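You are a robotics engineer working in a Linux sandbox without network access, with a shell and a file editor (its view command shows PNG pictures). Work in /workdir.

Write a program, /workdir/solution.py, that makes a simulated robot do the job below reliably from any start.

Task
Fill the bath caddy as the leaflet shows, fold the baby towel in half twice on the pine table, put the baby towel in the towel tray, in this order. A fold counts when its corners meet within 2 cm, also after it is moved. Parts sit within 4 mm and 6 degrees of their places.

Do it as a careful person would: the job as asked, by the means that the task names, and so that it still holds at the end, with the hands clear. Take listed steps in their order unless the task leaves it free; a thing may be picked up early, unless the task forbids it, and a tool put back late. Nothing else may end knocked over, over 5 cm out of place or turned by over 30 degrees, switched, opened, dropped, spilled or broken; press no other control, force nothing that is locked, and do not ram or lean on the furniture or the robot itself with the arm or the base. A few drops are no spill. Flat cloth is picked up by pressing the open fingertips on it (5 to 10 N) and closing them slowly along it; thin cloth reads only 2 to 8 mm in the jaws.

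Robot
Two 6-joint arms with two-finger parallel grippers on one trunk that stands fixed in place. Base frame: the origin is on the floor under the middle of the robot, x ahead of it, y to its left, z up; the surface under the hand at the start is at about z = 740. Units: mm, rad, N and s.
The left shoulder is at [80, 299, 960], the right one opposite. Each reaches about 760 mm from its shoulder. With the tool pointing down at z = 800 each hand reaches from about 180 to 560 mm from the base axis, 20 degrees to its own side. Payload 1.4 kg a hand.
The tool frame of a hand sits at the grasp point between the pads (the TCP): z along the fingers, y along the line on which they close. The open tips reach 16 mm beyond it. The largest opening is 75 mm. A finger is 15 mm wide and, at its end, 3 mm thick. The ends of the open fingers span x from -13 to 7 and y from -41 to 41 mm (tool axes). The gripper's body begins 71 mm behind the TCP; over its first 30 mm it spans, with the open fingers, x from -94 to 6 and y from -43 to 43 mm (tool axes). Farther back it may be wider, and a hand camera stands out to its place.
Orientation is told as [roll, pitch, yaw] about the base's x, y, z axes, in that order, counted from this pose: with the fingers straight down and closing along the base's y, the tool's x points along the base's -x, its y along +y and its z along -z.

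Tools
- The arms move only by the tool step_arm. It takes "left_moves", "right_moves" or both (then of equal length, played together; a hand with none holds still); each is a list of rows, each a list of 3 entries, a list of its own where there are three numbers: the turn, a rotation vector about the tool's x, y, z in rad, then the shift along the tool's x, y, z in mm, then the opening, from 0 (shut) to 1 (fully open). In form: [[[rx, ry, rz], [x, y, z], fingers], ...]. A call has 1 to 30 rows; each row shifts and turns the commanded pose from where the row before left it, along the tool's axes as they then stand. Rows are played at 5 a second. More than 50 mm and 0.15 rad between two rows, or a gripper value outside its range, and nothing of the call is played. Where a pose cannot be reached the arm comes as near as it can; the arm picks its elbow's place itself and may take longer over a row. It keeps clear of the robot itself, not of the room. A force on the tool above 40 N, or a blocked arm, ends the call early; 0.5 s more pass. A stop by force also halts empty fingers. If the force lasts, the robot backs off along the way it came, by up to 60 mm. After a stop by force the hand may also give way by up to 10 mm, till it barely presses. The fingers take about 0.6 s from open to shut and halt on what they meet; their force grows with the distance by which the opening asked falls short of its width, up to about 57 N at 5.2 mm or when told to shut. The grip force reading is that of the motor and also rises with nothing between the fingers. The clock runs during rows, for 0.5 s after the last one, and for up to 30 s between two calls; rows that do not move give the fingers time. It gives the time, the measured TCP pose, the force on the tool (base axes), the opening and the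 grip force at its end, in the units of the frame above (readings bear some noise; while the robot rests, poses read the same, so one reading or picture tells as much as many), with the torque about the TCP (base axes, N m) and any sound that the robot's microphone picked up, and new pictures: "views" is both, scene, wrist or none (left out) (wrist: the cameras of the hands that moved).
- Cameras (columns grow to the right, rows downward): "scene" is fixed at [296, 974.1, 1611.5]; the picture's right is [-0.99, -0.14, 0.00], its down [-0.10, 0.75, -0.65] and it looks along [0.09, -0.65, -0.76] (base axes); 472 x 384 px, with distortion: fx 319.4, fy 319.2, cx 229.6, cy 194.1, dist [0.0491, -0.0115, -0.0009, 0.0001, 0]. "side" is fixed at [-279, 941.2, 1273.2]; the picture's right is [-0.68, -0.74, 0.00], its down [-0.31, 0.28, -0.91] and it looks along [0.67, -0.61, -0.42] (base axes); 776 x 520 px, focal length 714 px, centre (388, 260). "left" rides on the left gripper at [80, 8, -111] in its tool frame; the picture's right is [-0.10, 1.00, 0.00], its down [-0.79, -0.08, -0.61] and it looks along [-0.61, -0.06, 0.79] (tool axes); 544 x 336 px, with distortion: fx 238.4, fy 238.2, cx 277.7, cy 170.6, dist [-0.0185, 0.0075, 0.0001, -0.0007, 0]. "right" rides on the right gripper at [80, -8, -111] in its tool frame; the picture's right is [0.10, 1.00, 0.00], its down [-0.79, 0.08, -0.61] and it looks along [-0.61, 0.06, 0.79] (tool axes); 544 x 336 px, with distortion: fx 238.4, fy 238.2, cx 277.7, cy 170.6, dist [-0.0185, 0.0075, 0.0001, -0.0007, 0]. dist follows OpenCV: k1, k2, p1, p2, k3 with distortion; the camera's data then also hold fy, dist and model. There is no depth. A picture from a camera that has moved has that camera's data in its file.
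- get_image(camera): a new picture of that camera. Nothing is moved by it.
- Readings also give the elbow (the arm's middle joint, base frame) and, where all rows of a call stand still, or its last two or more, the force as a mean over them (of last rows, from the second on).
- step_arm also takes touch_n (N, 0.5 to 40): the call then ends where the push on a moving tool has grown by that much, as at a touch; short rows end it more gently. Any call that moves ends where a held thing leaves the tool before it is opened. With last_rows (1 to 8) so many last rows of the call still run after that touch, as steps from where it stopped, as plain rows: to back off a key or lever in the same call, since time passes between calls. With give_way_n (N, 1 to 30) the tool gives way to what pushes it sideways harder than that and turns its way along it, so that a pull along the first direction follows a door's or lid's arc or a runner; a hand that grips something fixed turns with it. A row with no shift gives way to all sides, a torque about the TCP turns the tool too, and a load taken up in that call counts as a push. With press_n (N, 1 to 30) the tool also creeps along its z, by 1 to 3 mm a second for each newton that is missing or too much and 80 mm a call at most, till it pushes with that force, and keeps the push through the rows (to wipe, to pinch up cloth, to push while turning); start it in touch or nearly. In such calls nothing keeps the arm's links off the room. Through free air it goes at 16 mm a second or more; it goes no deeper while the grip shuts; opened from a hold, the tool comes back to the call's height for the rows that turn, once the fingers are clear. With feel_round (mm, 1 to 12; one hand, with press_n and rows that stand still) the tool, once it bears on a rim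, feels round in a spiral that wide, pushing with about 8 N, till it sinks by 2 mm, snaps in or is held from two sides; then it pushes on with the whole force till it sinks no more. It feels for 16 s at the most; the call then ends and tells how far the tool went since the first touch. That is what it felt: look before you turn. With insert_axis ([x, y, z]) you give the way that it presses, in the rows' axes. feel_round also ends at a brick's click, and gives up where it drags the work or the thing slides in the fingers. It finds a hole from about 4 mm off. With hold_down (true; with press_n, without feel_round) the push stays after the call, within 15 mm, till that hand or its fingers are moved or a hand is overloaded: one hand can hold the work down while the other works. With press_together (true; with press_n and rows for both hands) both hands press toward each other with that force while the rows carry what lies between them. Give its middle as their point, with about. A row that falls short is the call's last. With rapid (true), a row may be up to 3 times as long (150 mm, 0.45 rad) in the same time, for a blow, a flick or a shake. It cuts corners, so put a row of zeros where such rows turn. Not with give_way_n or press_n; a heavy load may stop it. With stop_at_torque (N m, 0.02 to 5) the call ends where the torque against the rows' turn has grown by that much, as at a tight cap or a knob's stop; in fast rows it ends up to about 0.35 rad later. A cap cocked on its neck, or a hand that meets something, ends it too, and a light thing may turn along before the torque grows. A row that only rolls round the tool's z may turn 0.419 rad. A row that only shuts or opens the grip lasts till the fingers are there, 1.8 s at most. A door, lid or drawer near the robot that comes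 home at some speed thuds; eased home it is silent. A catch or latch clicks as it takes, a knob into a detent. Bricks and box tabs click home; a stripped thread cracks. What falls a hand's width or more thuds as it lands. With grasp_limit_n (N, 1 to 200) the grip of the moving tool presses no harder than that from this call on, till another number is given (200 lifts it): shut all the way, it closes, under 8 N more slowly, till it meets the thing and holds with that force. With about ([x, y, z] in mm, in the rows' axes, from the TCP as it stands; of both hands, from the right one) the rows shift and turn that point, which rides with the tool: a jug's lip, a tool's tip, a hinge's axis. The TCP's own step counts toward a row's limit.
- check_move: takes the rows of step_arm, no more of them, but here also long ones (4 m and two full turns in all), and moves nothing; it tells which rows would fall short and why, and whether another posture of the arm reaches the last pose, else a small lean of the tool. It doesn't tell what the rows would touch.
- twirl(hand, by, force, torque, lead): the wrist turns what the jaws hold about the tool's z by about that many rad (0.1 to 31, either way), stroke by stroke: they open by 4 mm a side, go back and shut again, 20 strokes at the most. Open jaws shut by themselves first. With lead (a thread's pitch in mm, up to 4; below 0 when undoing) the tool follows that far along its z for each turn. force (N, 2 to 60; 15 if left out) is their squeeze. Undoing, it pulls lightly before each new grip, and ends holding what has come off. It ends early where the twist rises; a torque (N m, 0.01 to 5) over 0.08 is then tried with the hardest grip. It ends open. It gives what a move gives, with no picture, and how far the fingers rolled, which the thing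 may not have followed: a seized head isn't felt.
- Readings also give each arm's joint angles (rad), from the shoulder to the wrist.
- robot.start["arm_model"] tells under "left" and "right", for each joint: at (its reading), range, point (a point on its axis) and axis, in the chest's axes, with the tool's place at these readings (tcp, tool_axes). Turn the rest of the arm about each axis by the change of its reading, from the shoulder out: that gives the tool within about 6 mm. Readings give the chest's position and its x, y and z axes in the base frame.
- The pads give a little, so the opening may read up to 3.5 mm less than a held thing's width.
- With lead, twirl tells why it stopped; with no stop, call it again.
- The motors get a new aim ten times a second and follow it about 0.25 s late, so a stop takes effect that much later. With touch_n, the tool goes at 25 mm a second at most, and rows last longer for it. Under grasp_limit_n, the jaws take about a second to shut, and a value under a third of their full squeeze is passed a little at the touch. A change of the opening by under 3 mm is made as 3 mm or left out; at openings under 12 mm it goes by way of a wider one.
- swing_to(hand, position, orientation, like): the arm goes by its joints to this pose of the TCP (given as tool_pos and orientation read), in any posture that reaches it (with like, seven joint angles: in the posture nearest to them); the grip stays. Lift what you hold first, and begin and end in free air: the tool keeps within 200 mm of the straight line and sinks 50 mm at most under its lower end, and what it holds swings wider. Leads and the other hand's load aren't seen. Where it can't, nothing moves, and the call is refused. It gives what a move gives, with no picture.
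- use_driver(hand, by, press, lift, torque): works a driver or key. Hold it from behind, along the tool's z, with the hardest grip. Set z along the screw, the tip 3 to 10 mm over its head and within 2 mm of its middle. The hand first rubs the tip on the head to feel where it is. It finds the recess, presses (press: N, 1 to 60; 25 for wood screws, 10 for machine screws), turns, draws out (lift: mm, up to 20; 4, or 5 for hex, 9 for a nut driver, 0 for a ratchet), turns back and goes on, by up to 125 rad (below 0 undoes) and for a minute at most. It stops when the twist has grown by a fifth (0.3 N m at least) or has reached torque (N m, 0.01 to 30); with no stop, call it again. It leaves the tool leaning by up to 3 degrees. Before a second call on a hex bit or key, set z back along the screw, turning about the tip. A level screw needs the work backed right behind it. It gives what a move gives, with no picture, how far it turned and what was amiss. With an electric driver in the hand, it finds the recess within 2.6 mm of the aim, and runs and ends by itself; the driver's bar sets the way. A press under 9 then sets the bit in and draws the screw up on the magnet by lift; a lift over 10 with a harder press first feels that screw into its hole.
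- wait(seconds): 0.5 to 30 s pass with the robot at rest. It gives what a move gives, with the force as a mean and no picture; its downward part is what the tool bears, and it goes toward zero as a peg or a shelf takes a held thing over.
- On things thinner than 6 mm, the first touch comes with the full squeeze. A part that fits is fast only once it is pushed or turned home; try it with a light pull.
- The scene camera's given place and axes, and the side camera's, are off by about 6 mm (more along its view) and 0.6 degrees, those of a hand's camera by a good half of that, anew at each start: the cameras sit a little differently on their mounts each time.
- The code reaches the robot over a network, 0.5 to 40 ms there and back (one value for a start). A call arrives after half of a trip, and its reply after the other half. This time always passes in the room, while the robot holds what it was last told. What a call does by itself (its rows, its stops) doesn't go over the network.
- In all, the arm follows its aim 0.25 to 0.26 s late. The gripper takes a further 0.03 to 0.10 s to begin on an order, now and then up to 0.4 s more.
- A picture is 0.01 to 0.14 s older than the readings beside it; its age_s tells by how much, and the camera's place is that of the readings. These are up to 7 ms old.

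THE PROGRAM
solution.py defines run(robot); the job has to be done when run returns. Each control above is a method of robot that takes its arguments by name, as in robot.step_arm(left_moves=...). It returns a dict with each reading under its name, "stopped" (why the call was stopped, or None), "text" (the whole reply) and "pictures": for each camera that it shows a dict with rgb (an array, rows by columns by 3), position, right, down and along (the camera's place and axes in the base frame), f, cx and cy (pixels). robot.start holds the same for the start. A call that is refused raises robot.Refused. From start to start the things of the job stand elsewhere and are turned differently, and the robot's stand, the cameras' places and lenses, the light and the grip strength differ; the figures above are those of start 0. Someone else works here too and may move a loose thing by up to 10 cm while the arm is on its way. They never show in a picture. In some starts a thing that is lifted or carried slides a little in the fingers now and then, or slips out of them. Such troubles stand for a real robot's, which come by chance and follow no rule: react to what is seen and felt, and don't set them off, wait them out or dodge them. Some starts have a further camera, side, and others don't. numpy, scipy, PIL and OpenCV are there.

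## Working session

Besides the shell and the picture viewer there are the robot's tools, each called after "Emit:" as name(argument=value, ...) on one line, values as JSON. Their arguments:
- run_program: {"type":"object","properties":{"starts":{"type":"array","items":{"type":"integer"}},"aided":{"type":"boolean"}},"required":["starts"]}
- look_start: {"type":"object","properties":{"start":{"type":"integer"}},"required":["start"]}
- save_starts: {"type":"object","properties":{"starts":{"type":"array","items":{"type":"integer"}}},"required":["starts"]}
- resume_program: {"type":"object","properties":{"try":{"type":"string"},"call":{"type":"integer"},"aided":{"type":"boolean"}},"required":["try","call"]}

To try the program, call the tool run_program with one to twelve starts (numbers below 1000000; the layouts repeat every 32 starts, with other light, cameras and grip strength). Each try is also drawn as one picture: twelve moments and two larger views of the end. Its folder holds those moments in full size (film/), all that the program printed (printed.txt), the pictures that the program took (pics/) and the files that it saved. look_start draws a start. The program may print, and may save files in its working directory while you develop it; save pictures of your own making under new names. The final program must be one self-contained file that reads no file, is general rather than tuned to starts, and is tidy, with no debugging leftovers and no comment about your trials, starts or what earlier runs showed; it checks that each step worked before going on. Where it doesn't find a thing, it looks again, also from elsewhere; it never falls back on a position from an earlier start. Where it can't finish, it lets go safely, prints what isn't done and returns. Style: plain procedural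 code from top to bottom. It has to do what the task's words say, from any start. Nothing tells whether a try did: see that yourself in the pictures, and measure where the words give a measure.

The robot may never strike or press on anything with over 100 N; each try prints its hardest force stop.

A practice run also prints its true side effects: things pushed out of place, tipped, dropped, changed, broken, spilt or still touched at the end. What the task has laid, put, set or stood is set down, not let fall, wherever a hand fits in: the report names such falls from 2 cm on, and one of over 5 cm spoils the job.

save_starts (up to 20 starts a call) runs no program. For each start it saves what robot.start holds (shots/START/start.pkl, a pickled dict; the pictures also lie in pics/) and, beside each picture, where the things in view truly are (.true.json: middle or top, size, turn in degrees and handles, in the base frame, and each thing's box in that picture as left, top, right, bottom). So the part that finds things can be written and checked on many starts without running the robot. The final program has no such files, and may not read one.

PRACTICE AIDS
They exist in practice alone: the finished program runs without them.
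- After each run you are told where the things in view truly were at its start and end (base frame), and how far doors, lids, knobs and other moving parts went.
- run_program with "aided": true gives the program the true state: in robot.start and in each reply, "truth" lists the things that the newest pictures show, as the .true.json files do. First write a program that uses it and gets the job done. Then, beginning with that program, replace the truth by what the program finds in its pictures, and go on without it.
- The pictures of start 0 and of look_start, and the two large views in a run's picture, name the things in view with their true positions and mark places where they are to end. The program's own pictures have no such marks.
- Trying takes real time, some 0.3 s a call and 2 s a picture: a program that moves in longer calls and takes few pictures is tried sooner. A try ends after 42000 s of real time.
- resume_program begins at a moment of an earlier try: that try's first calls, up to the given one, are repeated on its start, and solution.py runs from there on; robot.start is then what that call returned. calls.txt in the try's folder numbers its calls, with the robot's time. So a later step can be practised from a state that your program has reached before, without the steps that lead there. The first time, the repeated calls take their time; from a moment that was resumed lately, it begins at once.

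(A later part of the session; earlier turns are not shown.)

```bash
cd /workdir && ls && wc -l src/*.py
```

```text
dev
pics
runs
shots
solution.py
src
src_049
src_050
src_051
start0
tmp
   21 src/p0_head.py
  334 src/p1_arm.py
   29 src/p1b_solids.py
  270 src/p2_cam.py
  164 src/p3_see.py
  151 src/p4_things.py
  213 src/p5_plan.py
  420 src/p6_caddy.py
 1602 total
```

```bash
cd /workdir && cat src/p0_head.py src/p1_arm.py
```

```text
"""Fill the bath caddy, fold the baby towel twice and lay it in the towel tray.

Both arms are first calibrated on the caddy with their hand cameras. After that every
thing is measured in a picture just before it is gripped, in the hand, and in its place.
Units are mm and rad, in the base frame.
"""
from itertools import product
from types import SimpleNamespace as Record

import cv2
import numpy as np
from scipy.optimize import least_squares
from scipy.spatial.transform import Rotation

TABLE = 740.0
UP = np.array([0.0, 0.0, 1.0])


class Trouble(Exception):
    """A step did not work out; the text says why."""


# ---------------------------------------------------------------- kinematics

DOWNWARD = np.diag([-1.0, 1.0, -1.0])
WRIST_TO_TCP = np.array([44.0, 0.0, 166.3])
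FOREARM = np.hypot(60.0, 245.0)
JOINT_LOW = np.array([-1.9, -1.535, 0.035, -1.535, -1.535, -2.059])
JOINT_HIGH = np.array([1.9, 2.059, 3.054, 1.535, 1.535, 2.059])


def rot_x(a):
    c, s = np.cos(a), np.sin(a)
    return np.array([[1, 0, 0], [0, c, -s], [0, s, c]])


def rot_y(a):
    c, s = np.cos(a), np.sin(a)
    return np.array([[c, 0, s], [0, 1, 0], [-s, 0, c]])


def rot_z(a):
    c, s = np.cos(a), np.sin(a)
    return np.array([[c, -s, 0], [s, c, 0], [0, 0, 1]])


def rot(vector):
    return cv2.Rodrigues(np.array(vector, float))[0]


def rot_vector(R):
    return Rotation.from_matrix(R).as_rotvec()


def unit(vector):
    return vector / np.linalg.norm(vector)


def wrap(a, period=2 * np.pi):
    return (a + period / 2) % period - period / 2


def yaw_of(R):
    return np.arctan2(R[1, 0], R[0, 0])


def compose(a, b):
    return a[0] + a[1] @ b[0], a[1] @ b[1]


def invert(pose):
    return -pose[1].T @ pose[0], pose[1].T


def placed(points, pose):
    return points @ pose[1].T + pose[0]


def tool_axes(yaw, lean=0.0):
    """Fingers closing level, across the direction yaw, with their tips leaning toward it."""
    return rot_z(yaw) @ rot_y(-lean) @ DOWNWARD


def shoulder(arm):
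    return np.array([60.0, 300.0 * arm.side, 960.0]) + arm.shift


def as_drawn(arm):
    """The arm without its calibration, as its readings have it."""
    return Record(side=arm.side, shift=np.zeros(3), tilt=np.eye(3))


def heading(arm, point):
    return np.arctan2(point[1] - 300.0 * arm.side, point[0] - 60.0)


def chain(arm, q):
    """The tool's pose, and a point on and the direction of each joint's axis."""
    base = arm.tilt @ rot_z(q[0])
    upper = base @ rot_y(q[1])
    fore = upper @ rot_y(q[2])
    hand = fore @ rot_y(q[3])
    R = hand @ rot_x(q[4]) @ rot_z(q[5])
    points = shoulder(arm) + np.cumsum(
        [np.zeros(3), base[:, 0] * 20, upper[:, 2] * 264, fore @ [-60, 0, 245], hand[:, 2] * 74, np.zeros(3)], 0)
    axes = np.array([base[:, 2], base[:, 1], base[:, 1], base[:, 1], hand[:, 0], R[:, 2]])
    return points[5] + R @ WRIST_TO_TCP, R, points, axes


def forward(arm, q):
    return chain(arm, q)[:2]


def inverse(arm, p, R):
    """Joint angles for a tool pose, or None beyond the arm's length."""
    w = (p - R @ WRIST_TO_TCP - shoulder(arm)) @ arm.tilt
    turn = np.arctan2(w[1], w[0])
    M = rot_z(-turn) @ arm.tilt.T @ R
    pitch = np.arctan2(M[0, 2], M[2, 2]) % (2 * np.pi)
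    N = rot_y(-pitch) @ M
    u, v = np.hypot(w[0], w[1]) - 20 - 74 * np.sin(pitch), w[2] - 74 * np.cos(pitch)
    c = (u * u + v * v - 264 ** 2 - FOREARM ** 2) / (2 * 264 * FOREARM)
    if abs(c) > 1:
        return None
    bend = np.arccos(c)
    q1 = np.arctan2(u, v) - np.arctan2(FOREARM * np.sin(bend), 264 + FOREARM * np.cos(bend))
    q2 = bend + np.arctan2(60, 245)
    return np.array([turn, q1, q2, pitch - q1 - q2, np.arctan2(-N[1, 2], N[2, 2]), np.arctan2(-N[0, 1], N[0, 0])])


def motors_for(arm, p, R):
    """Motor angles that bring the calibrated tool to a pose, or None."""
    q = inverse(arm, np.asarray(p, float), R)
    return None if q is None else q - arm.offsets


def slack(q):
    """How far a posture is from the ends of the joints and from the stretched elbow."""
    if q is None:
        return -1.0
    return min((q - JOINT_LOW).min(), (JOINT_HIGH - q).min(), (q[2] - 0.42) / 2)


def elbow_bend(arm, q):
    """The elbow's angle, less what a forward shift of the shoulder takes of it. Under about 1, the tool strays from its readings."""
    return 0.24 + np.arccos(min(np.cos(q[2] - 0.24) + max(arm.shift[0], 0) / 129, 1))


def reaches(arm, p, R, margin=0.04):
    return slack(motors_for(arm, p, R)) > margin


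# -------------------------------------------------------------------- motion
# A joint sticks until its command leads it by a certain angle. That lead is added
# to the commands, and trimmed from the readings wherever the arm stops in free air.

GEAR_PLAY = np.array([0.35, 0.06, 0.025, 0.06, 0.1, 0.12])
PLAY_ENDS = np.array([0.008, 0.04, 0.03, 0.03, 0.03, 0.03])
RUN_IN = np.array([[0.006, 0.008, 0.012, 0.012, 0.008, 0.01], [0.006, 0.026, 0.012, 0.012, 0.008, 0.01]])
ROW_UNITS = np.repeat([np.radians(0.01), 0.1], 3)


def read_pose(reply, hand):
    R = Rotation.from_euler("xyz", reply[hand + "_orientation"]).as_matrix() @ DOWNWARD
    return np.array(reply[hand + "_tool_pos"], float), R


def take_readings(arm, reply):
    q = inverse(as_drawn(arm), *read_pose(reply, arm.hand))
    arm.q = arm.q if q is None else q
    arm.width = reply[arm.hand + "_gripper_width"]


def new_arm(robot, hand):
    arm = Record(robot=robot, hand=hand, side=1 if hand == "left" else -1, grip=1.0, q=None,
                 offsets=np.zeros(6), shift=np.zeros(3), tilt=np.eye(3), trim=np.zeros((2, 6)), remainder=np.zeros(6))
    take_readings(arm, robot.start)
    arm.command = arm.q.copy()
    p, R = read_pose(robot.start, hand)
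    view = view_of(robot.start["pictures"][hand])
    arm.mount = arm.given_mount = (R.T @ (view.p - p), R.T @ view.R)
    return arm


def gear_angles(arm):
    """The motor angles less the play that the motors' pull takes up."""
    return arm.q - GEAR_PLAY * np.clip(arm.command - arm.q, -PLAY_ENDS, PLAY_ENDS)


def tool_pose(arm):
    return forward(arm, gear_angles(arm) + arm.offsets)


def leads(arm, q):
    """The leads at which the joints begin to turn backward (row 0) and forward (row 1)."""
    reach = np.linalg.norm((chain(arm, q)[2][4] - shoulder(arm))[:2])
    band = np.array([6.5, 6 + 0.048 * reach, 16.5, 18, 16, 13]) * 1e-3
    middle = np.array([0, -4, 0, -1, 0, 0]) * 1e-3
    return np.array([middle - band, middle + band]) + arm.trim


def row_between(arm, a, b, grip):
    """The row from one joint command to another; what its rounding loses is carried over."""
    (pa, Ra), (pb, Rb) = forward(arm, a), forward(arm, b)
    wanted = np.r_[rot_vector(Ra.T @ Rb), Ra.T @ (pb - pa)] + arm.remainder
    row = np.round(wanted / ROW_UNITS) * ROW_UNITS
    arm.remainder = wanted - row
    return [row[:3].tolist(), row[3:].tolist(), float(grip)]


def regain_command(arm, reply):
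    """Where the arm stopped or fell short, the command is unknown: set it to the pose that the arm has."""
    arm.command, arm.remainder = arm.q.copy(), np.zeros(6)
    try:
        take_readings(arm, arm.robot.swing_to(hand=arm.hand, position=reply[arm.hand + "_tool_pos"], like=reply[arm.hand + "_joint angles"],
                                              orientation=reply[arm.hand + "_orientation"]))
    except arm.robot.Refused:
        pass


def play(tracks, **options):
    """Send joint commands. A track is (arm, commands, openings); all are equally long."""
    arms = [track[0] for track in tracks]
    rows, sent = [], [[arm.command for arm in arms]]
    for k in range(len(tracks[0][1])):
        starts, goals = sent[-1], [np.clip(track[1][k], JOINT_LOW + 0.002, JOINT_HIGH - 0.002) for track in tracks]
        parts = 1
        for arm, a, b in zip(arms, starts, goals):
            (pa, Ra), (pb, Rb) = forward(arm, a), forward(arm, b)
            parts = max(parts, int(np.linalg.norm(pb - pa) / 44) + 1, int(np.linalg.norm(rot_vector(Ra.T @ Rb)) / 0.13) + 1)
        for n in range(parts):
            sent.append([a + (b - a) * (n + 1) / parts for a, b in zip(starts, goals)])
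            rows.append([row_between(arm, a, b, track[2][k]) for arm, a, b, track in zip(arms, sent[-2], sent[-1], tracks)])
    for first in range(0, len(rows), 30):
        last = min(first + 30, len(rows))
        reply = arms[0].robot.step_arm(**{arm.hand + "_moves": [row[i] for row in rows[first:last]]
                                          for i, arm in enumerate(arms)}, **options)
        for i, arm in enumerate(arms):
            take_readings(arm, reply)
            arm.command, arm.grip = sent[last][i], rows[last - 1][i][2]
        if reply["stopped"]:
            for arm in arms:
                regain_command(arm, reply)
            raise Trouble(str(reply["stopped"]))
    return reply


def with_leads(arm, postures):
    """Commands that make the joints follow a list of postures, and each joint's last run in one direction."""
    lead, at, run, commands = arm.command - arm.q, arm.q.copy(), np.zeros(6), []
    for q in postures:
        step = np.where(np.abs(q - at) > 0.0012, q - at, 0)
        backward, onward = leads(arm, q)
        lead = np.where(step > 0, onward, np.where(step < 0, backward, lead))
        run = np.where(run * step < 0, step, run + step)
        at = at + step
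        commands.append(at + lead)
    return commands, run


def follow(*tracks, rest=1, learn=0.15, settle=0, **options):
    """Run (arm, postures) tracks together and come to rest; learn is 0 where the tool may touch something.
    Settling rows hardly move, and even out the scatter of the last step."""
    plans = [(arm, *with_leads(arm, postures)) for arm, postures in tracks]
    ends = [0.0005 * (k % 2) for k in range(1, settle + 1)] + [0] * rest
    reply = play([(arm, commands + [commands[-1] + end * np.sign(run) for end in ends], [arm.grip] * (len(commands) + len(ends)))
                  for arm, commands, run in plans], **options)
    for (arm, postures), (_, _, run) in zip(tracks, plans):
        for j in np.flatnonzero(np.abs(run) > 0.003):
            arm.trim[int(run[j] > 0), j] += learn * np.clip(postures[-1][j] - arm.q[j], -0.02, 0.02)
        arm.trim = arm.trim.clip(-0.03, 0.03)
        if learn and np.abs(postures[-1] - arm.q).max() > 0.05:
            regain_command(arm, reply)
            arm.trim[:] = 0
    return reply


def line(arm, start, end, step, about=np.zeros(3), count=None):
    """Postures on the straight way between two tool poses; about is the tool's point that goes straight."""
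    (pa, Ra), (pb, Rb) = start, end
    a, b = pa + Ra @ about, np.asarray(pb, float) + Rb @ about
    turn = rot_vector(Ra.T @ Rb)
    count = count or int(max(np.linalg.norm(b - a) / step, np.linalg.norm(turn) / (step * 0.004))) + 1
    postures = []
    for k in range(1, count + 1):
        R = Ra @ rot(turn * k / count)
        postures.append(motors_for(arm, a + (b - a) * k / count - R @ about, R))
    if min(slack(q) for q in postures) < -0.03:
        raise Trouble("a pose is out of reach")
    return postures


def run_in(arm, p, R, back, rows=4):
    """Postures that come to a pose from p + back so that every joint ends turning one known way."""
    goal, start = motors_for(arm, p, R), motors_for(arm, p + back, R)
    if goal is None or start is None:
        raise Trouble("a pose is out of reach")
    way = np.where(goal - start < -0.002, -1, 1)
    span = way * np.maximum(np.abs(goal - start), np.where(way > 0, RUN_IN[1], RUN_IN[0]))
    return [goal - span * k / rows for k in (rows, *range(rows, -1, -1))]


def move(arm, p, R, back=None, within=2.0, tries=4, step=30.0, about=np.zeros(3)):
    """Go straight to a pose. With back, arrive from that offset, again and again till the tool's
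    point about is within so many mm. Gives the error left."""
    p = np.asarray(p, float)
    if back is None:
        follow((arm, line(arm, tool_pose(arm), (p, R), step, about)))
    for attempt in range(0 if back is None else tries):
        way = line(arm, tool_pose(arm), (p + back, R), step, about)[:-1]
        follow((arm, way + run_in(arm, p, R, back)), learn=0.6 / (1 + 0.4 * attempt), settle=4)
        error = miss(arm, p, R, about)
        if np.linalg.norm(error - 0.6 * back * (error @ back) / (back @ back)) < within:
            break
        if attempt and np.linalg.norm(error) > 9:
            raise Trouble("the hand did not get to its goal")
    return miss(arm, p, R, about)


def miss(arm, p, R, about=np.zeros(3)):
    """The way from where the tool's point about is to where a pose puts it."""
    at, axes = tool_pose(arm)
    return p - at + (R - axes) @ about


def sink(arm, p, R, about, depth):
    """From a pose that was reached from above, go on down step by step till the tool bears on something.
    Gives the way from that pose to where the tool's point about met it, or to the end."""
    before = motors_for(arm, p, R)
    lead, ways = arm.command - before, [-miss(arm, p, R, about)]
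    drops = np.unique(np.minimum(np.cumsum([0, 3, 3, 3, 3] + [4] * 20), depth))
    for k in range(1, len(drops)):
        q = line(arm, (p, R), (p - drops[k] * UP, R), 0, count=1)[0]
        play([(arm, [q + lead + end * np.sign(q - before) for end in (0, 0.0005, 0, 0)], [arm.grip] * 4)])
        ways.append(-miss(arm, p, R, about))
        if k > 2 and ways[k - 2][2] - ways[k][2] < 0.45 * (drops[k] - drops[k - 2]):
            return np.r_[ways[k - 1][:2], ways[k][2]]
        before = q
    return ways[-1]


def joint_line(start, goal, step=0.09):
    count = int(np.abs(goal - start).max() / step) + 1
    return [start + (goal - start) * (k + 1) / count for k in range(count)]


def swing(arm, goal):
    """Go by the joints to a posture."""
    follow((arm, joint_line(arm.q, goal)), rest=3, learn=0.15)


def set_fingers(arm, opening, rows=1, **options):
    """Go to an opening in mm, evenly over so many rows."""
    grips = np.linspace(min(arm.grip, max(arm.width, opening) / 75), opening / 75, rows + 1)[1:].clip(0, 1)
    return play([(arm, [arm.command] * (rows + 1), [*grips, grips[-1]])], **options)
```

```bash
cd /workdir && cat src/p1b_solids.py src/p2_cam.py
```

```text
# -------------------------------------------------------------------- solids
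# A solid is a rounded box: the x and y of its middle, its half length and width,
# its corner radius, its foot and its top.

def gather(bodies):
    """The solids of (pose, solids) pairs as arrays."""
    rows = [(p + R @ [x, y, (foot + top) / 2], R, (length, width, (top - foot) / 2), radius)
            for (p, R), solids in bodies for x, y, length, width, radius, foot, top in solids]
    return Record(**dict(zip(("middles", "axes", "halves", "radii"), map(np.array, zip(*rows)))))


def clearance(spheres, solids):
    """The least gap between any sphere and any solid."""
    over = np.abs((spheres[None, :, :3] - solids.middles[:, None]) @ solids.axes) - solids.halves[:, None]
    x, y, z = over[..., 0] + solids.radii[:, None], over[..., 1] + solids.radii[:, None], over[..., 2]
    side = np.hypot(x.clip(0), y.clip(0)) + np.minimum(np.maximum(x, y), 0) - solids.radii[:, None]
    return (np.hypot(side.clip(0), z.clip(0)) + np.minimum(np.maximum(side, z), 0) - spheres[:, 3]).min()


def screened(eye, points, solids):
    """Which points a solid hides from an eye."""
    if solids is None:
        return np.zeros(len(points), bool)
    start, way = (eye - solids.middles)[:, None] @ solids.axes, (points - eye) @ solids.axes + 1e-9
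    a, b = (-solids.halves[:, None] - start) / way, (solids.halves[:, None] - start) / way
    enter, leave = np.minimum(a, b).max(2), np.maximum(a, b).min(2)
    return ((enter < leave) & (enter < 1) & (enter > 0)).any(0)

# ------------------------------------------------------------------- cameras

def view_of(picture):
    u, _, vt = np.linalg.svd(np.array([picture["right"], picture["down"], picture["along"]], float).T)
    return Record(rgb=np.ascontiguousarray(picture["rgb"]), p=np.array(picture["position"], float), R=u @ vt,
                  focal=np.array([picture["f"], picture.get("fy", picture["f"])], float),
                  centre=np.array([picture["cx"], picture["cy"]], float),
                  dist=np.array(picture.get("dist", np.zeros(5)), float),
                  hidden=np.zeros(picture["rgb"].shape[:2], bool))


def project(view, points, pose=None):
    """Pixels of points; those behind or far beside the camera land far outside the picture."""
    p, R = pose or (view.p, view.R)
    local = (np.reshape(points, (-1, 3)) - p) @ R
    depth = np.maximum(local[:, 2], 1.0)
    x, y = local[:, 0] / depth, local[:, 1] / depth
    k1, k2, p1, p2 = view.dist[:4]
    r2 = np.minimum(x * x + y * y, 2.5)
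    k = 1 + k1 * r2 + k2 * r2 * r2
    xy = np.c_[x * (k + 2 * p1 * y.clip(-2, 2) + 2 * p2 * x.clip(-2, 2)) + p2 * r2,
               y * (k + 2 * p1 * y.clip(-2, 2) + 2 * p2 * x.clip(-2, 2)) + p1 * r2]
    return xy.clip(-30, 30) * view.focal + view.centre


def on_level(view, pixels, z):
    """Where the rays through pixels meet the height z."""
    K = np.array([[view.focal[0], 0, view.centre[0]], [0, view.focal[1], view.centre[1]], [0, 0, 1]])
    xy = cv2.undistortPoints(np.reshape(pixels, (-1, 1, 2)).astype(float), K, view.dist)[:, 0]
    rays = np.c_[xy, np.ones(len(xy))] @ view.R.T
    return view.p + rays * ((z - view.p[2]) / np.minimum(rays[:, 2], -0.02))[:, None]


def sample(image, pixels):
    """Values of a float image between its pixels."""
    grid = np.reshape(pixels, (len(pixels), -1, 2)).astype(np.float32)
    values = cv2.remap(image, grid[..., 0], grid[..., 1], cv2.INTER_LINEAR, borderMode=cv2.BORDER_REPLICATE)
    return values.reshape(np.shape(pixels)[:-1] + image.shape[2:])


def in_sight(view, pixels, border=3):
    height, width = view.hidden.shape
    col, row = np.moveaxis(np.asarray(pixels), -1, 0)
    inside = (col >= border) & (col < width - border) & (row >= border) & (row < height - border)
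    return inside & ~view.hidden[row.clip(0, height - 1).astype(int), col.clip(0, width - 1).astype(int)]


def from_above(view, image, centre, size, z, scale):
    """The image as a map of the level z (rows along y, columns along x), and where that is in sight."""
    x, y = np.meshgrid(*(centre[k] + (np.arange(int(size[k] / scale)) - (int(size[k] / scale) - 1) / 2) * scale for k in (0, 1)))
    pixels = project(view, np.stack([x, y, np.full_like(x, z)], -1)).reshape(*x.shape, 2)
    return sample(image, pixels), in_sight(view, pixels, 1)


def gripper_mask(rgb):
    """The pixels of the black gripper, which reaches into the picture from below."""
    soft = cv2.GaussianBlur(rgb, (5, 5), 0).astype(np.float32)
    light, spread = soft.max(2), soft.max(2) - soft.min(2)
    limit = 0.42 * np.percentile(light[:len(light) // 2], 70)
    dark = cv2.morphologyEx(((light < limit) & (spread < 0.45 * limit)).astype(np.uint8), cv2.MORPH_OPEN, np.ones((3, 3)))
    labels = cv2.connectedComponents(dark)[1]
    counts = np.bincount(labels[-30:, labels.shape[1] // 3:-labels.shape[1] // 3].ravel(), minlength=2)
    return cv2.dilate((labels == counts[1:].argmax() + 1).astype(np.uint8), np.ones((7, 7))) > 0


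def look(arm):
    """A new picture of the hand's camera, with its calibrated pose."""
    take_readings(arm, arm.robot.wait(seconds=0.5))
    view = view_of(arm.robot.get_image(camera=arm.hand)["pictures"][arm.hand])
    view.angles, view.tool = gear_angles(arm), tool_pose(arm)
    view.p, view.R = view.tool[0] + view.tool[1] @ arm.mount[0], view.tool[1] @ arm.mount[1]
    view.hidden = gripper_mask(view.rgb)
    return balance(view)


def shifted(pose, change):
    """A pose moved by change: a shift, and a turn in mrad about its own origin."""
    return pose[0] + change[:3], rot(np.multiply(change[3:6], 1e-3)) @ pose[1]


def robust_step(J, residuals, scale, prior, prior_offset, worth=1.0):
    """The Gauss-Newton step under a Cauchy loss, and its information matrix."""
    step = np.zeros(J.shape[1])
    for _ in range(6):
        weights = worth / (1 + ((residuals + J @ step) / scale) ** 2) / scale ** 2
        information = J.T @ (J * weights[:, None])
        step = -np.linalg.solve(information + prior, J.T @ (weights * residuals) + prior @ prior_offset)
    return step, information


def strongest(profiles, offsets):
    """The place and height of each profile's peak; the height is 0 where it lies at an end."""
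    best = profiles.argmax(1)
    k, i = best.clip(1, len(offsets) - 2), np.arange(len(best))
    a, b, c = profiles[i, k - 1], profiles[i, k], profiles[i, k + 1]
    place = offsets[k] + (offsets[1] - offsets[0]) * np.clip((a - c) / (2 * (a - 2 * b + c) - 1e-6), -1, 1)
    return place, np.where(best == k, b, 0)


# ----------------------------------------------------------------- the caddy
# Its frame: the middle of its foot, x toward the small holes, y toward the bottles' row.

CADDY_HOLES = [(-101, 40, 21), (-45, 40, 19.5), (11, 40, 18), (67, 40, 16), (116, 37, 7.25), (116, -35, 8.25)]


def caddy_edges():
    """Points on the caddy's upper edges, the way to their bright side, and the walls that must face away."""
    points, bright, wall = [], [], []
    for x, y, radius in CADDY_HOLES:
        for a in np.linspace(0, 2 * np.pi, 24 if radius > 10 else 14, endpoint=False):
            points.append([x + radius * np.cos(a), y + radius * np.sin(a), 40])
            bright.append([np.cos(a), np.sin(a), 0])
            wall.append(0)
    for a, b, z, toward, low in [((-133, 71), (133, 71), 40, (0, -1), 0), ((133, -71), (133, 71), 40, (-1, 0), 0),
                                 ((-133, 9), (-133, 71), 40, (1, 0), 0), ((99, -71), (133, -71), 40, (0, 1), 0),
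                                 ((-123, 9), (91, 9), 40, (0, 1), 0), ((99, -71), (99, 9), 40, (1, 0), 0),
                                 ((-133, -70.5), (91, -70.5), 33, (0, 1), 1), ((-132.7, -70), (-132.7, -3), 33, (1, 0), 1)]:
        for t in np.linspace(0.06, 0.94, int(np.hypot(*np.subtract(a, b)) / 6.5)):
            points.append([*np.add(np.multiply(a, 1 - t), np.multiply(b, t)), z])
            bright.append([*toward, 0])
            wall.append(low)
    return np.array(points, float), np.array(bright, float), np.array(wall, bool)


CADDY_EDGES = caddy_edges()


def fit_caddy(view, pose, spread, searches, screens=None):
    """Fit the caddy's edges from a guess of its pose, whose six errors are about spread (mm, mrad).
    Gives the pose, the share of the edges in sight that agree, their number and the fit's information."""
    points, bright, low_wall = CADDY_EDGES
    image = cv2.GaussianBlur(view.rgb.min(2).astype(np.float32), (0, 0), 0.7)
    prior = np.diag(np.r_[1 / np.square(spread), 6.0])
    change = np.zeros(7)
    for search in searches:
        p, R = shifted(pose, change)
        world, toward = points @ R.T + p, bright @ R.T
        pixels = project(view, world)
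        along = project(view, world + 0.2 * np.cross(toward, R[:, 2])) - pixels
        along /= np.linalg.norm(along, axis=1)[:, None] + 1e-9
        normal = np.c_[-along[:, 1], along[:, 0]]
        normal *= np.sign(((project(view, world + 0.2 * toward) - pixels) * normal).sum(1))[:, None]
        offsets = np.arange(-search - 1, search + 1.01, 0.25)
        spots = pixels[:, None] + offsets[:, None] * normal[:, None]
        profiles = sum(sample(image, spots + k * along[:, None]) for k in (-1, 0, 1)) / 3
        found, contrast = strongest(profiles[:, 8:] - profiles[:, :-8], offsets[4:-4])
        seen = in_sight(view, pixels, 5) & ~screened(view.p, world, screens) & (~low_wall | (((view.p - world) * toward).sum(1) > 0))
        good = seen & (contrast > 12)
        if good.sum() < 25:
            return pose, 0.0, 0, np.zeros((6, 6))
        columns = [((project(view, points[good] @ Rk.T + pk) - pixels[good]) * normal[good]).sum(1) / 0.05
                   for pk, Rk in (shifted(pose, change + 0.05 * e) for e in np.eye(7)[:6])]
        J = np.column_stack(columns + [np.ones(good.sum())])
        step, information = robust_step(J, change[6] - found[good], max(search / 4, 0.4), prior, change)
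        residuals = change[6] - found[good] + J @ step
        change += step
    information = information[:6, :6] - np.outer(information[:6, 6], information[6, :6]) / (information[6, 6] + 6)
    agree = int((np.abs(residuals) < 0.7).sum())
    return shifted(pose, change), agree / seen.sum(), agree, information


def caddy_candidates(view, centre, size, yaws):
    """Poses at which a map of the picture looks like the caddy's top, best first."""
    white = cv2.GaussianBlur(view.rgb.min(2).astype(np.float32), (0, 0), 0.8)
    chart, seen = from_above(view, white, centre, size, TABLE + 40, 3.0)
    if seen.sum() < 2000:
        return []
    chart = np.where(seen, np.maximum(chart, 0.8 * np.median(chart[seen])), np.median(chart[seen])).astype(np.float32)
    found = []
    for yaw in yaws:
        def corners(points):
            return np.int32((np.array(points) @ rot_z(yaw)[:2, :2].T / 3 + 55) * 16)
        template = np.zeros((111, 111), np.float32)
        cv2.fillPoly(template, [corners([(-133, 71), (133, 71), (133, -71), (-133, -71)])], 0.6, shift=4)
        cv2.fillPoly(template, [corners([(-133, 71), (133, 71), (133, -71), (99, -71), (99, 9), (-133, 9)])], 1, shift=4)
        for x, y, radius in CADDY_HOLES:
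            cv2.circle(template, corners([(x, y)])[0].tolist(), int(radius * 16 / 3), 0, -1, shift=4)
        _, score, _, (col, row) = cv2.minMaxLoc(cv2.matchTemplate(chart, cv2.GaussianBlur(template, (0, 0), 1), cv2.TM_CCOEFF_NORMED))
        xy = centre[:2] + (np.array([col, row]) + 55 - (np.array(chart.shape[::-1]) - 1) / 2) * 3
        found.append((score, (np.r_[xy, TABLE], rot_z(yaw))))
    return [pose for score, pose in sorted(found, key=lambda item: -item[0]) if score > 0.3]


def search_caddy(view, centre, size, yaws, spread):
    """The best fit of the caddy within a part of the table, or None."""
    fits = [fit_caddy(view, pose, spread, (12, 9, 6, 6, 4, 3, 2, 2)) for pose in caddy_candidates(view, centre, size, yaws)[:5]]
    fits = [fit for fit in fits if fit[1] > 0.6 and fit[2] > 110]
    return max(fits, key=lambda fit: fit[2]) if fits else None


# --------------------------------------------------------------- calibration

def solve_calibration(arm, shots, caddy, caddy_spread):
    """Set the joint offsets, the shoulder's shift and tilt and the camera's mount that best explain the
    caddy's fits in shots. Gives the caddy's pose."""
    drawn = as_drawn(arm)
    working = [inverse(drawn, shoulder(drawn) + [x, 0, -150], tool_axes(0, 0.1)) for x in (300, 400)]
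    spreads = np.r_[15, 15, 15, 80, 50, 50, [25] * 3, 7, 11, [3.5] * 3, [6.5] * 3, caddy_spread]
    usual = np.r_[np.zeros(10), -8, np.zeros(9)]

    def adopt(x):
        arm.offsets, arm.shift, arm.tilt = x[:6] * 1e-3, x[6:9], rot(np.r_[x[9:11], 0] * 1e-3)
        arm.mount = shifted(arm.given_mount, x[11:17])
        return shifted(caddy, [x[17], x[18], 0, 0, 0, x[19]])

    def residuals(x):
        p, R = adopt(x)
        out = [(x - usual) / spreads] + [(forward(arm, q + arm.offsets)[0] - forward(drawn, q)[0]) / 7 for q in working]
        for view, seen, weight in shots:
            camera = compose(forward(arm, view.angles + arm.offsets), arm.mount)
            seen_p, seen_R = compose(camera, compose(invert((view.p, view.R)), seen))
            out.append(weight @ np.r_[seen_p - p, 1e3 * rot_vector(seen_R @ R.T)])
        return np.concatenate(out)

    return adopt(least_squares(residuals, np.zeros(20), loss="soft_l1", f_scale=2.0).x)


def calibration_postures(arm, caddy, count):
    """Postures, as unlike each other as can be, from which the hand's camera sees the caddy."""
    random, found = np.random.default_rng(0), []
    nearest = max(230, np.linalg.norm((caddy[0] - shoulder(arm))[:2]) - 400)
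    for _ in range(3000):
        turn = heading(arm, caddy[0])
        R = rot_z(turn) @ rot_y(-random.uniform(-0.1, 0.9)) @ rot_x(random.uniform(-0.35, 0.35)) @ tool_axes(random.uniform(-1.3, 1.3))
        p = caddy[0] + 30 * UP - R @ (random.uniform(nearest, nearest + 180) * np.array([-0.3, 0, 0.95]) + arm.mount[0])
        q = motors_for(arm, p, R)
        camera = p + R @ arm.mount[0]
        if (slack(q) > 0.08 and 1.2 < q[2] < 2.3 and min(p[2], camera[2] - 20) > 925 and 230 < p[0] < caddy[0][0] + 30
                and camera[0] > 190 and (p[1] > 150 if arm.side > 0 else p[1] < 260)):
            found.append(q)
    chosen = [arm.q]
    while found and len(chosen) <= count:
        gaps = np.linalg.norm((np.array(found)[:, None] - chosen) * [2, 1.5, 1, 1, 1.5, 0.6], axis=2).min(1)
        chosen.append(found.pop(gaps.argmax()))
    ordered = [chosen.pop(0)]
    while chosen:
        ordered.append(chosen.pop(int(np.argmin([np.abs(q - ordered[-1]).max() for q in chosen]))))
    return ordered[1:]


def calibrate(arm, caddy, caddy_spread, count):
    """Calibrate the arm from several pictures of the caddy. Gives the caddy's pose."""
    shots, guess = [], caddy
    for q in calibration_postures(arm, caddy, count + 4):
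        swing(arm, q)
        view = look(arm)
        fit = fit_caddy(view, guess, [10, 10, 10, 30, 30, 30], (10, 6, 4, 2, 2)) if len(shots) > 1 else None
        if fit is None or fit[1] < 0.7 or fit[2] < 110:
            fit = search_caddy(view, guess[0], (560, 560), yaw_of(guess[1]) + np.radians([-8, -4, 0, 4, 8]), [30, 30, 25, 90, 90, 90])
        if fit is not None:
            doubt = np.linalg.inv(fit[3] + 1e-6 * np.eye(6)) + np.diag(np.square([0.5, 0.5, 0.4, 1.5, 1.5, 1.5]))
            shots.append((view, fit[0], np.linalg.cholesky(np.linalg.inv(doubt)).T))
            guess = solve_calibration(arm, shots, caddy, caddy_spread)
        if len(shots) == count:
            break
    if len(shots) < 3:
        raise Trouble("the " + arm.hand + " hand's camera did not see the caddy well enough")
    return guess


def find_caddy(arm):
    """Look for the caddy from above, from one place after another."""
    for x, y in [(400, 350), (450, 250), (450, 480), (330, 350), (500, 350)]:
        swing(arm, motors_for(arm, [x, y, 1000], tool_axes(0, 0.1 + max(x - 420, 0) * 0.003)))
        fit = search_caddy(look(arm), np.array([500, y]), (760, 860), np.radians(np.arange(0, 360, 6)), [30, 30, 25, 90, 90, 90])
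        if fit is not None:
            return np.r_[fit[0][0][:2], TABLE], rot_z(yaw_of(fit[0][1]))
    raise Trouble("the caddy was not found")
```

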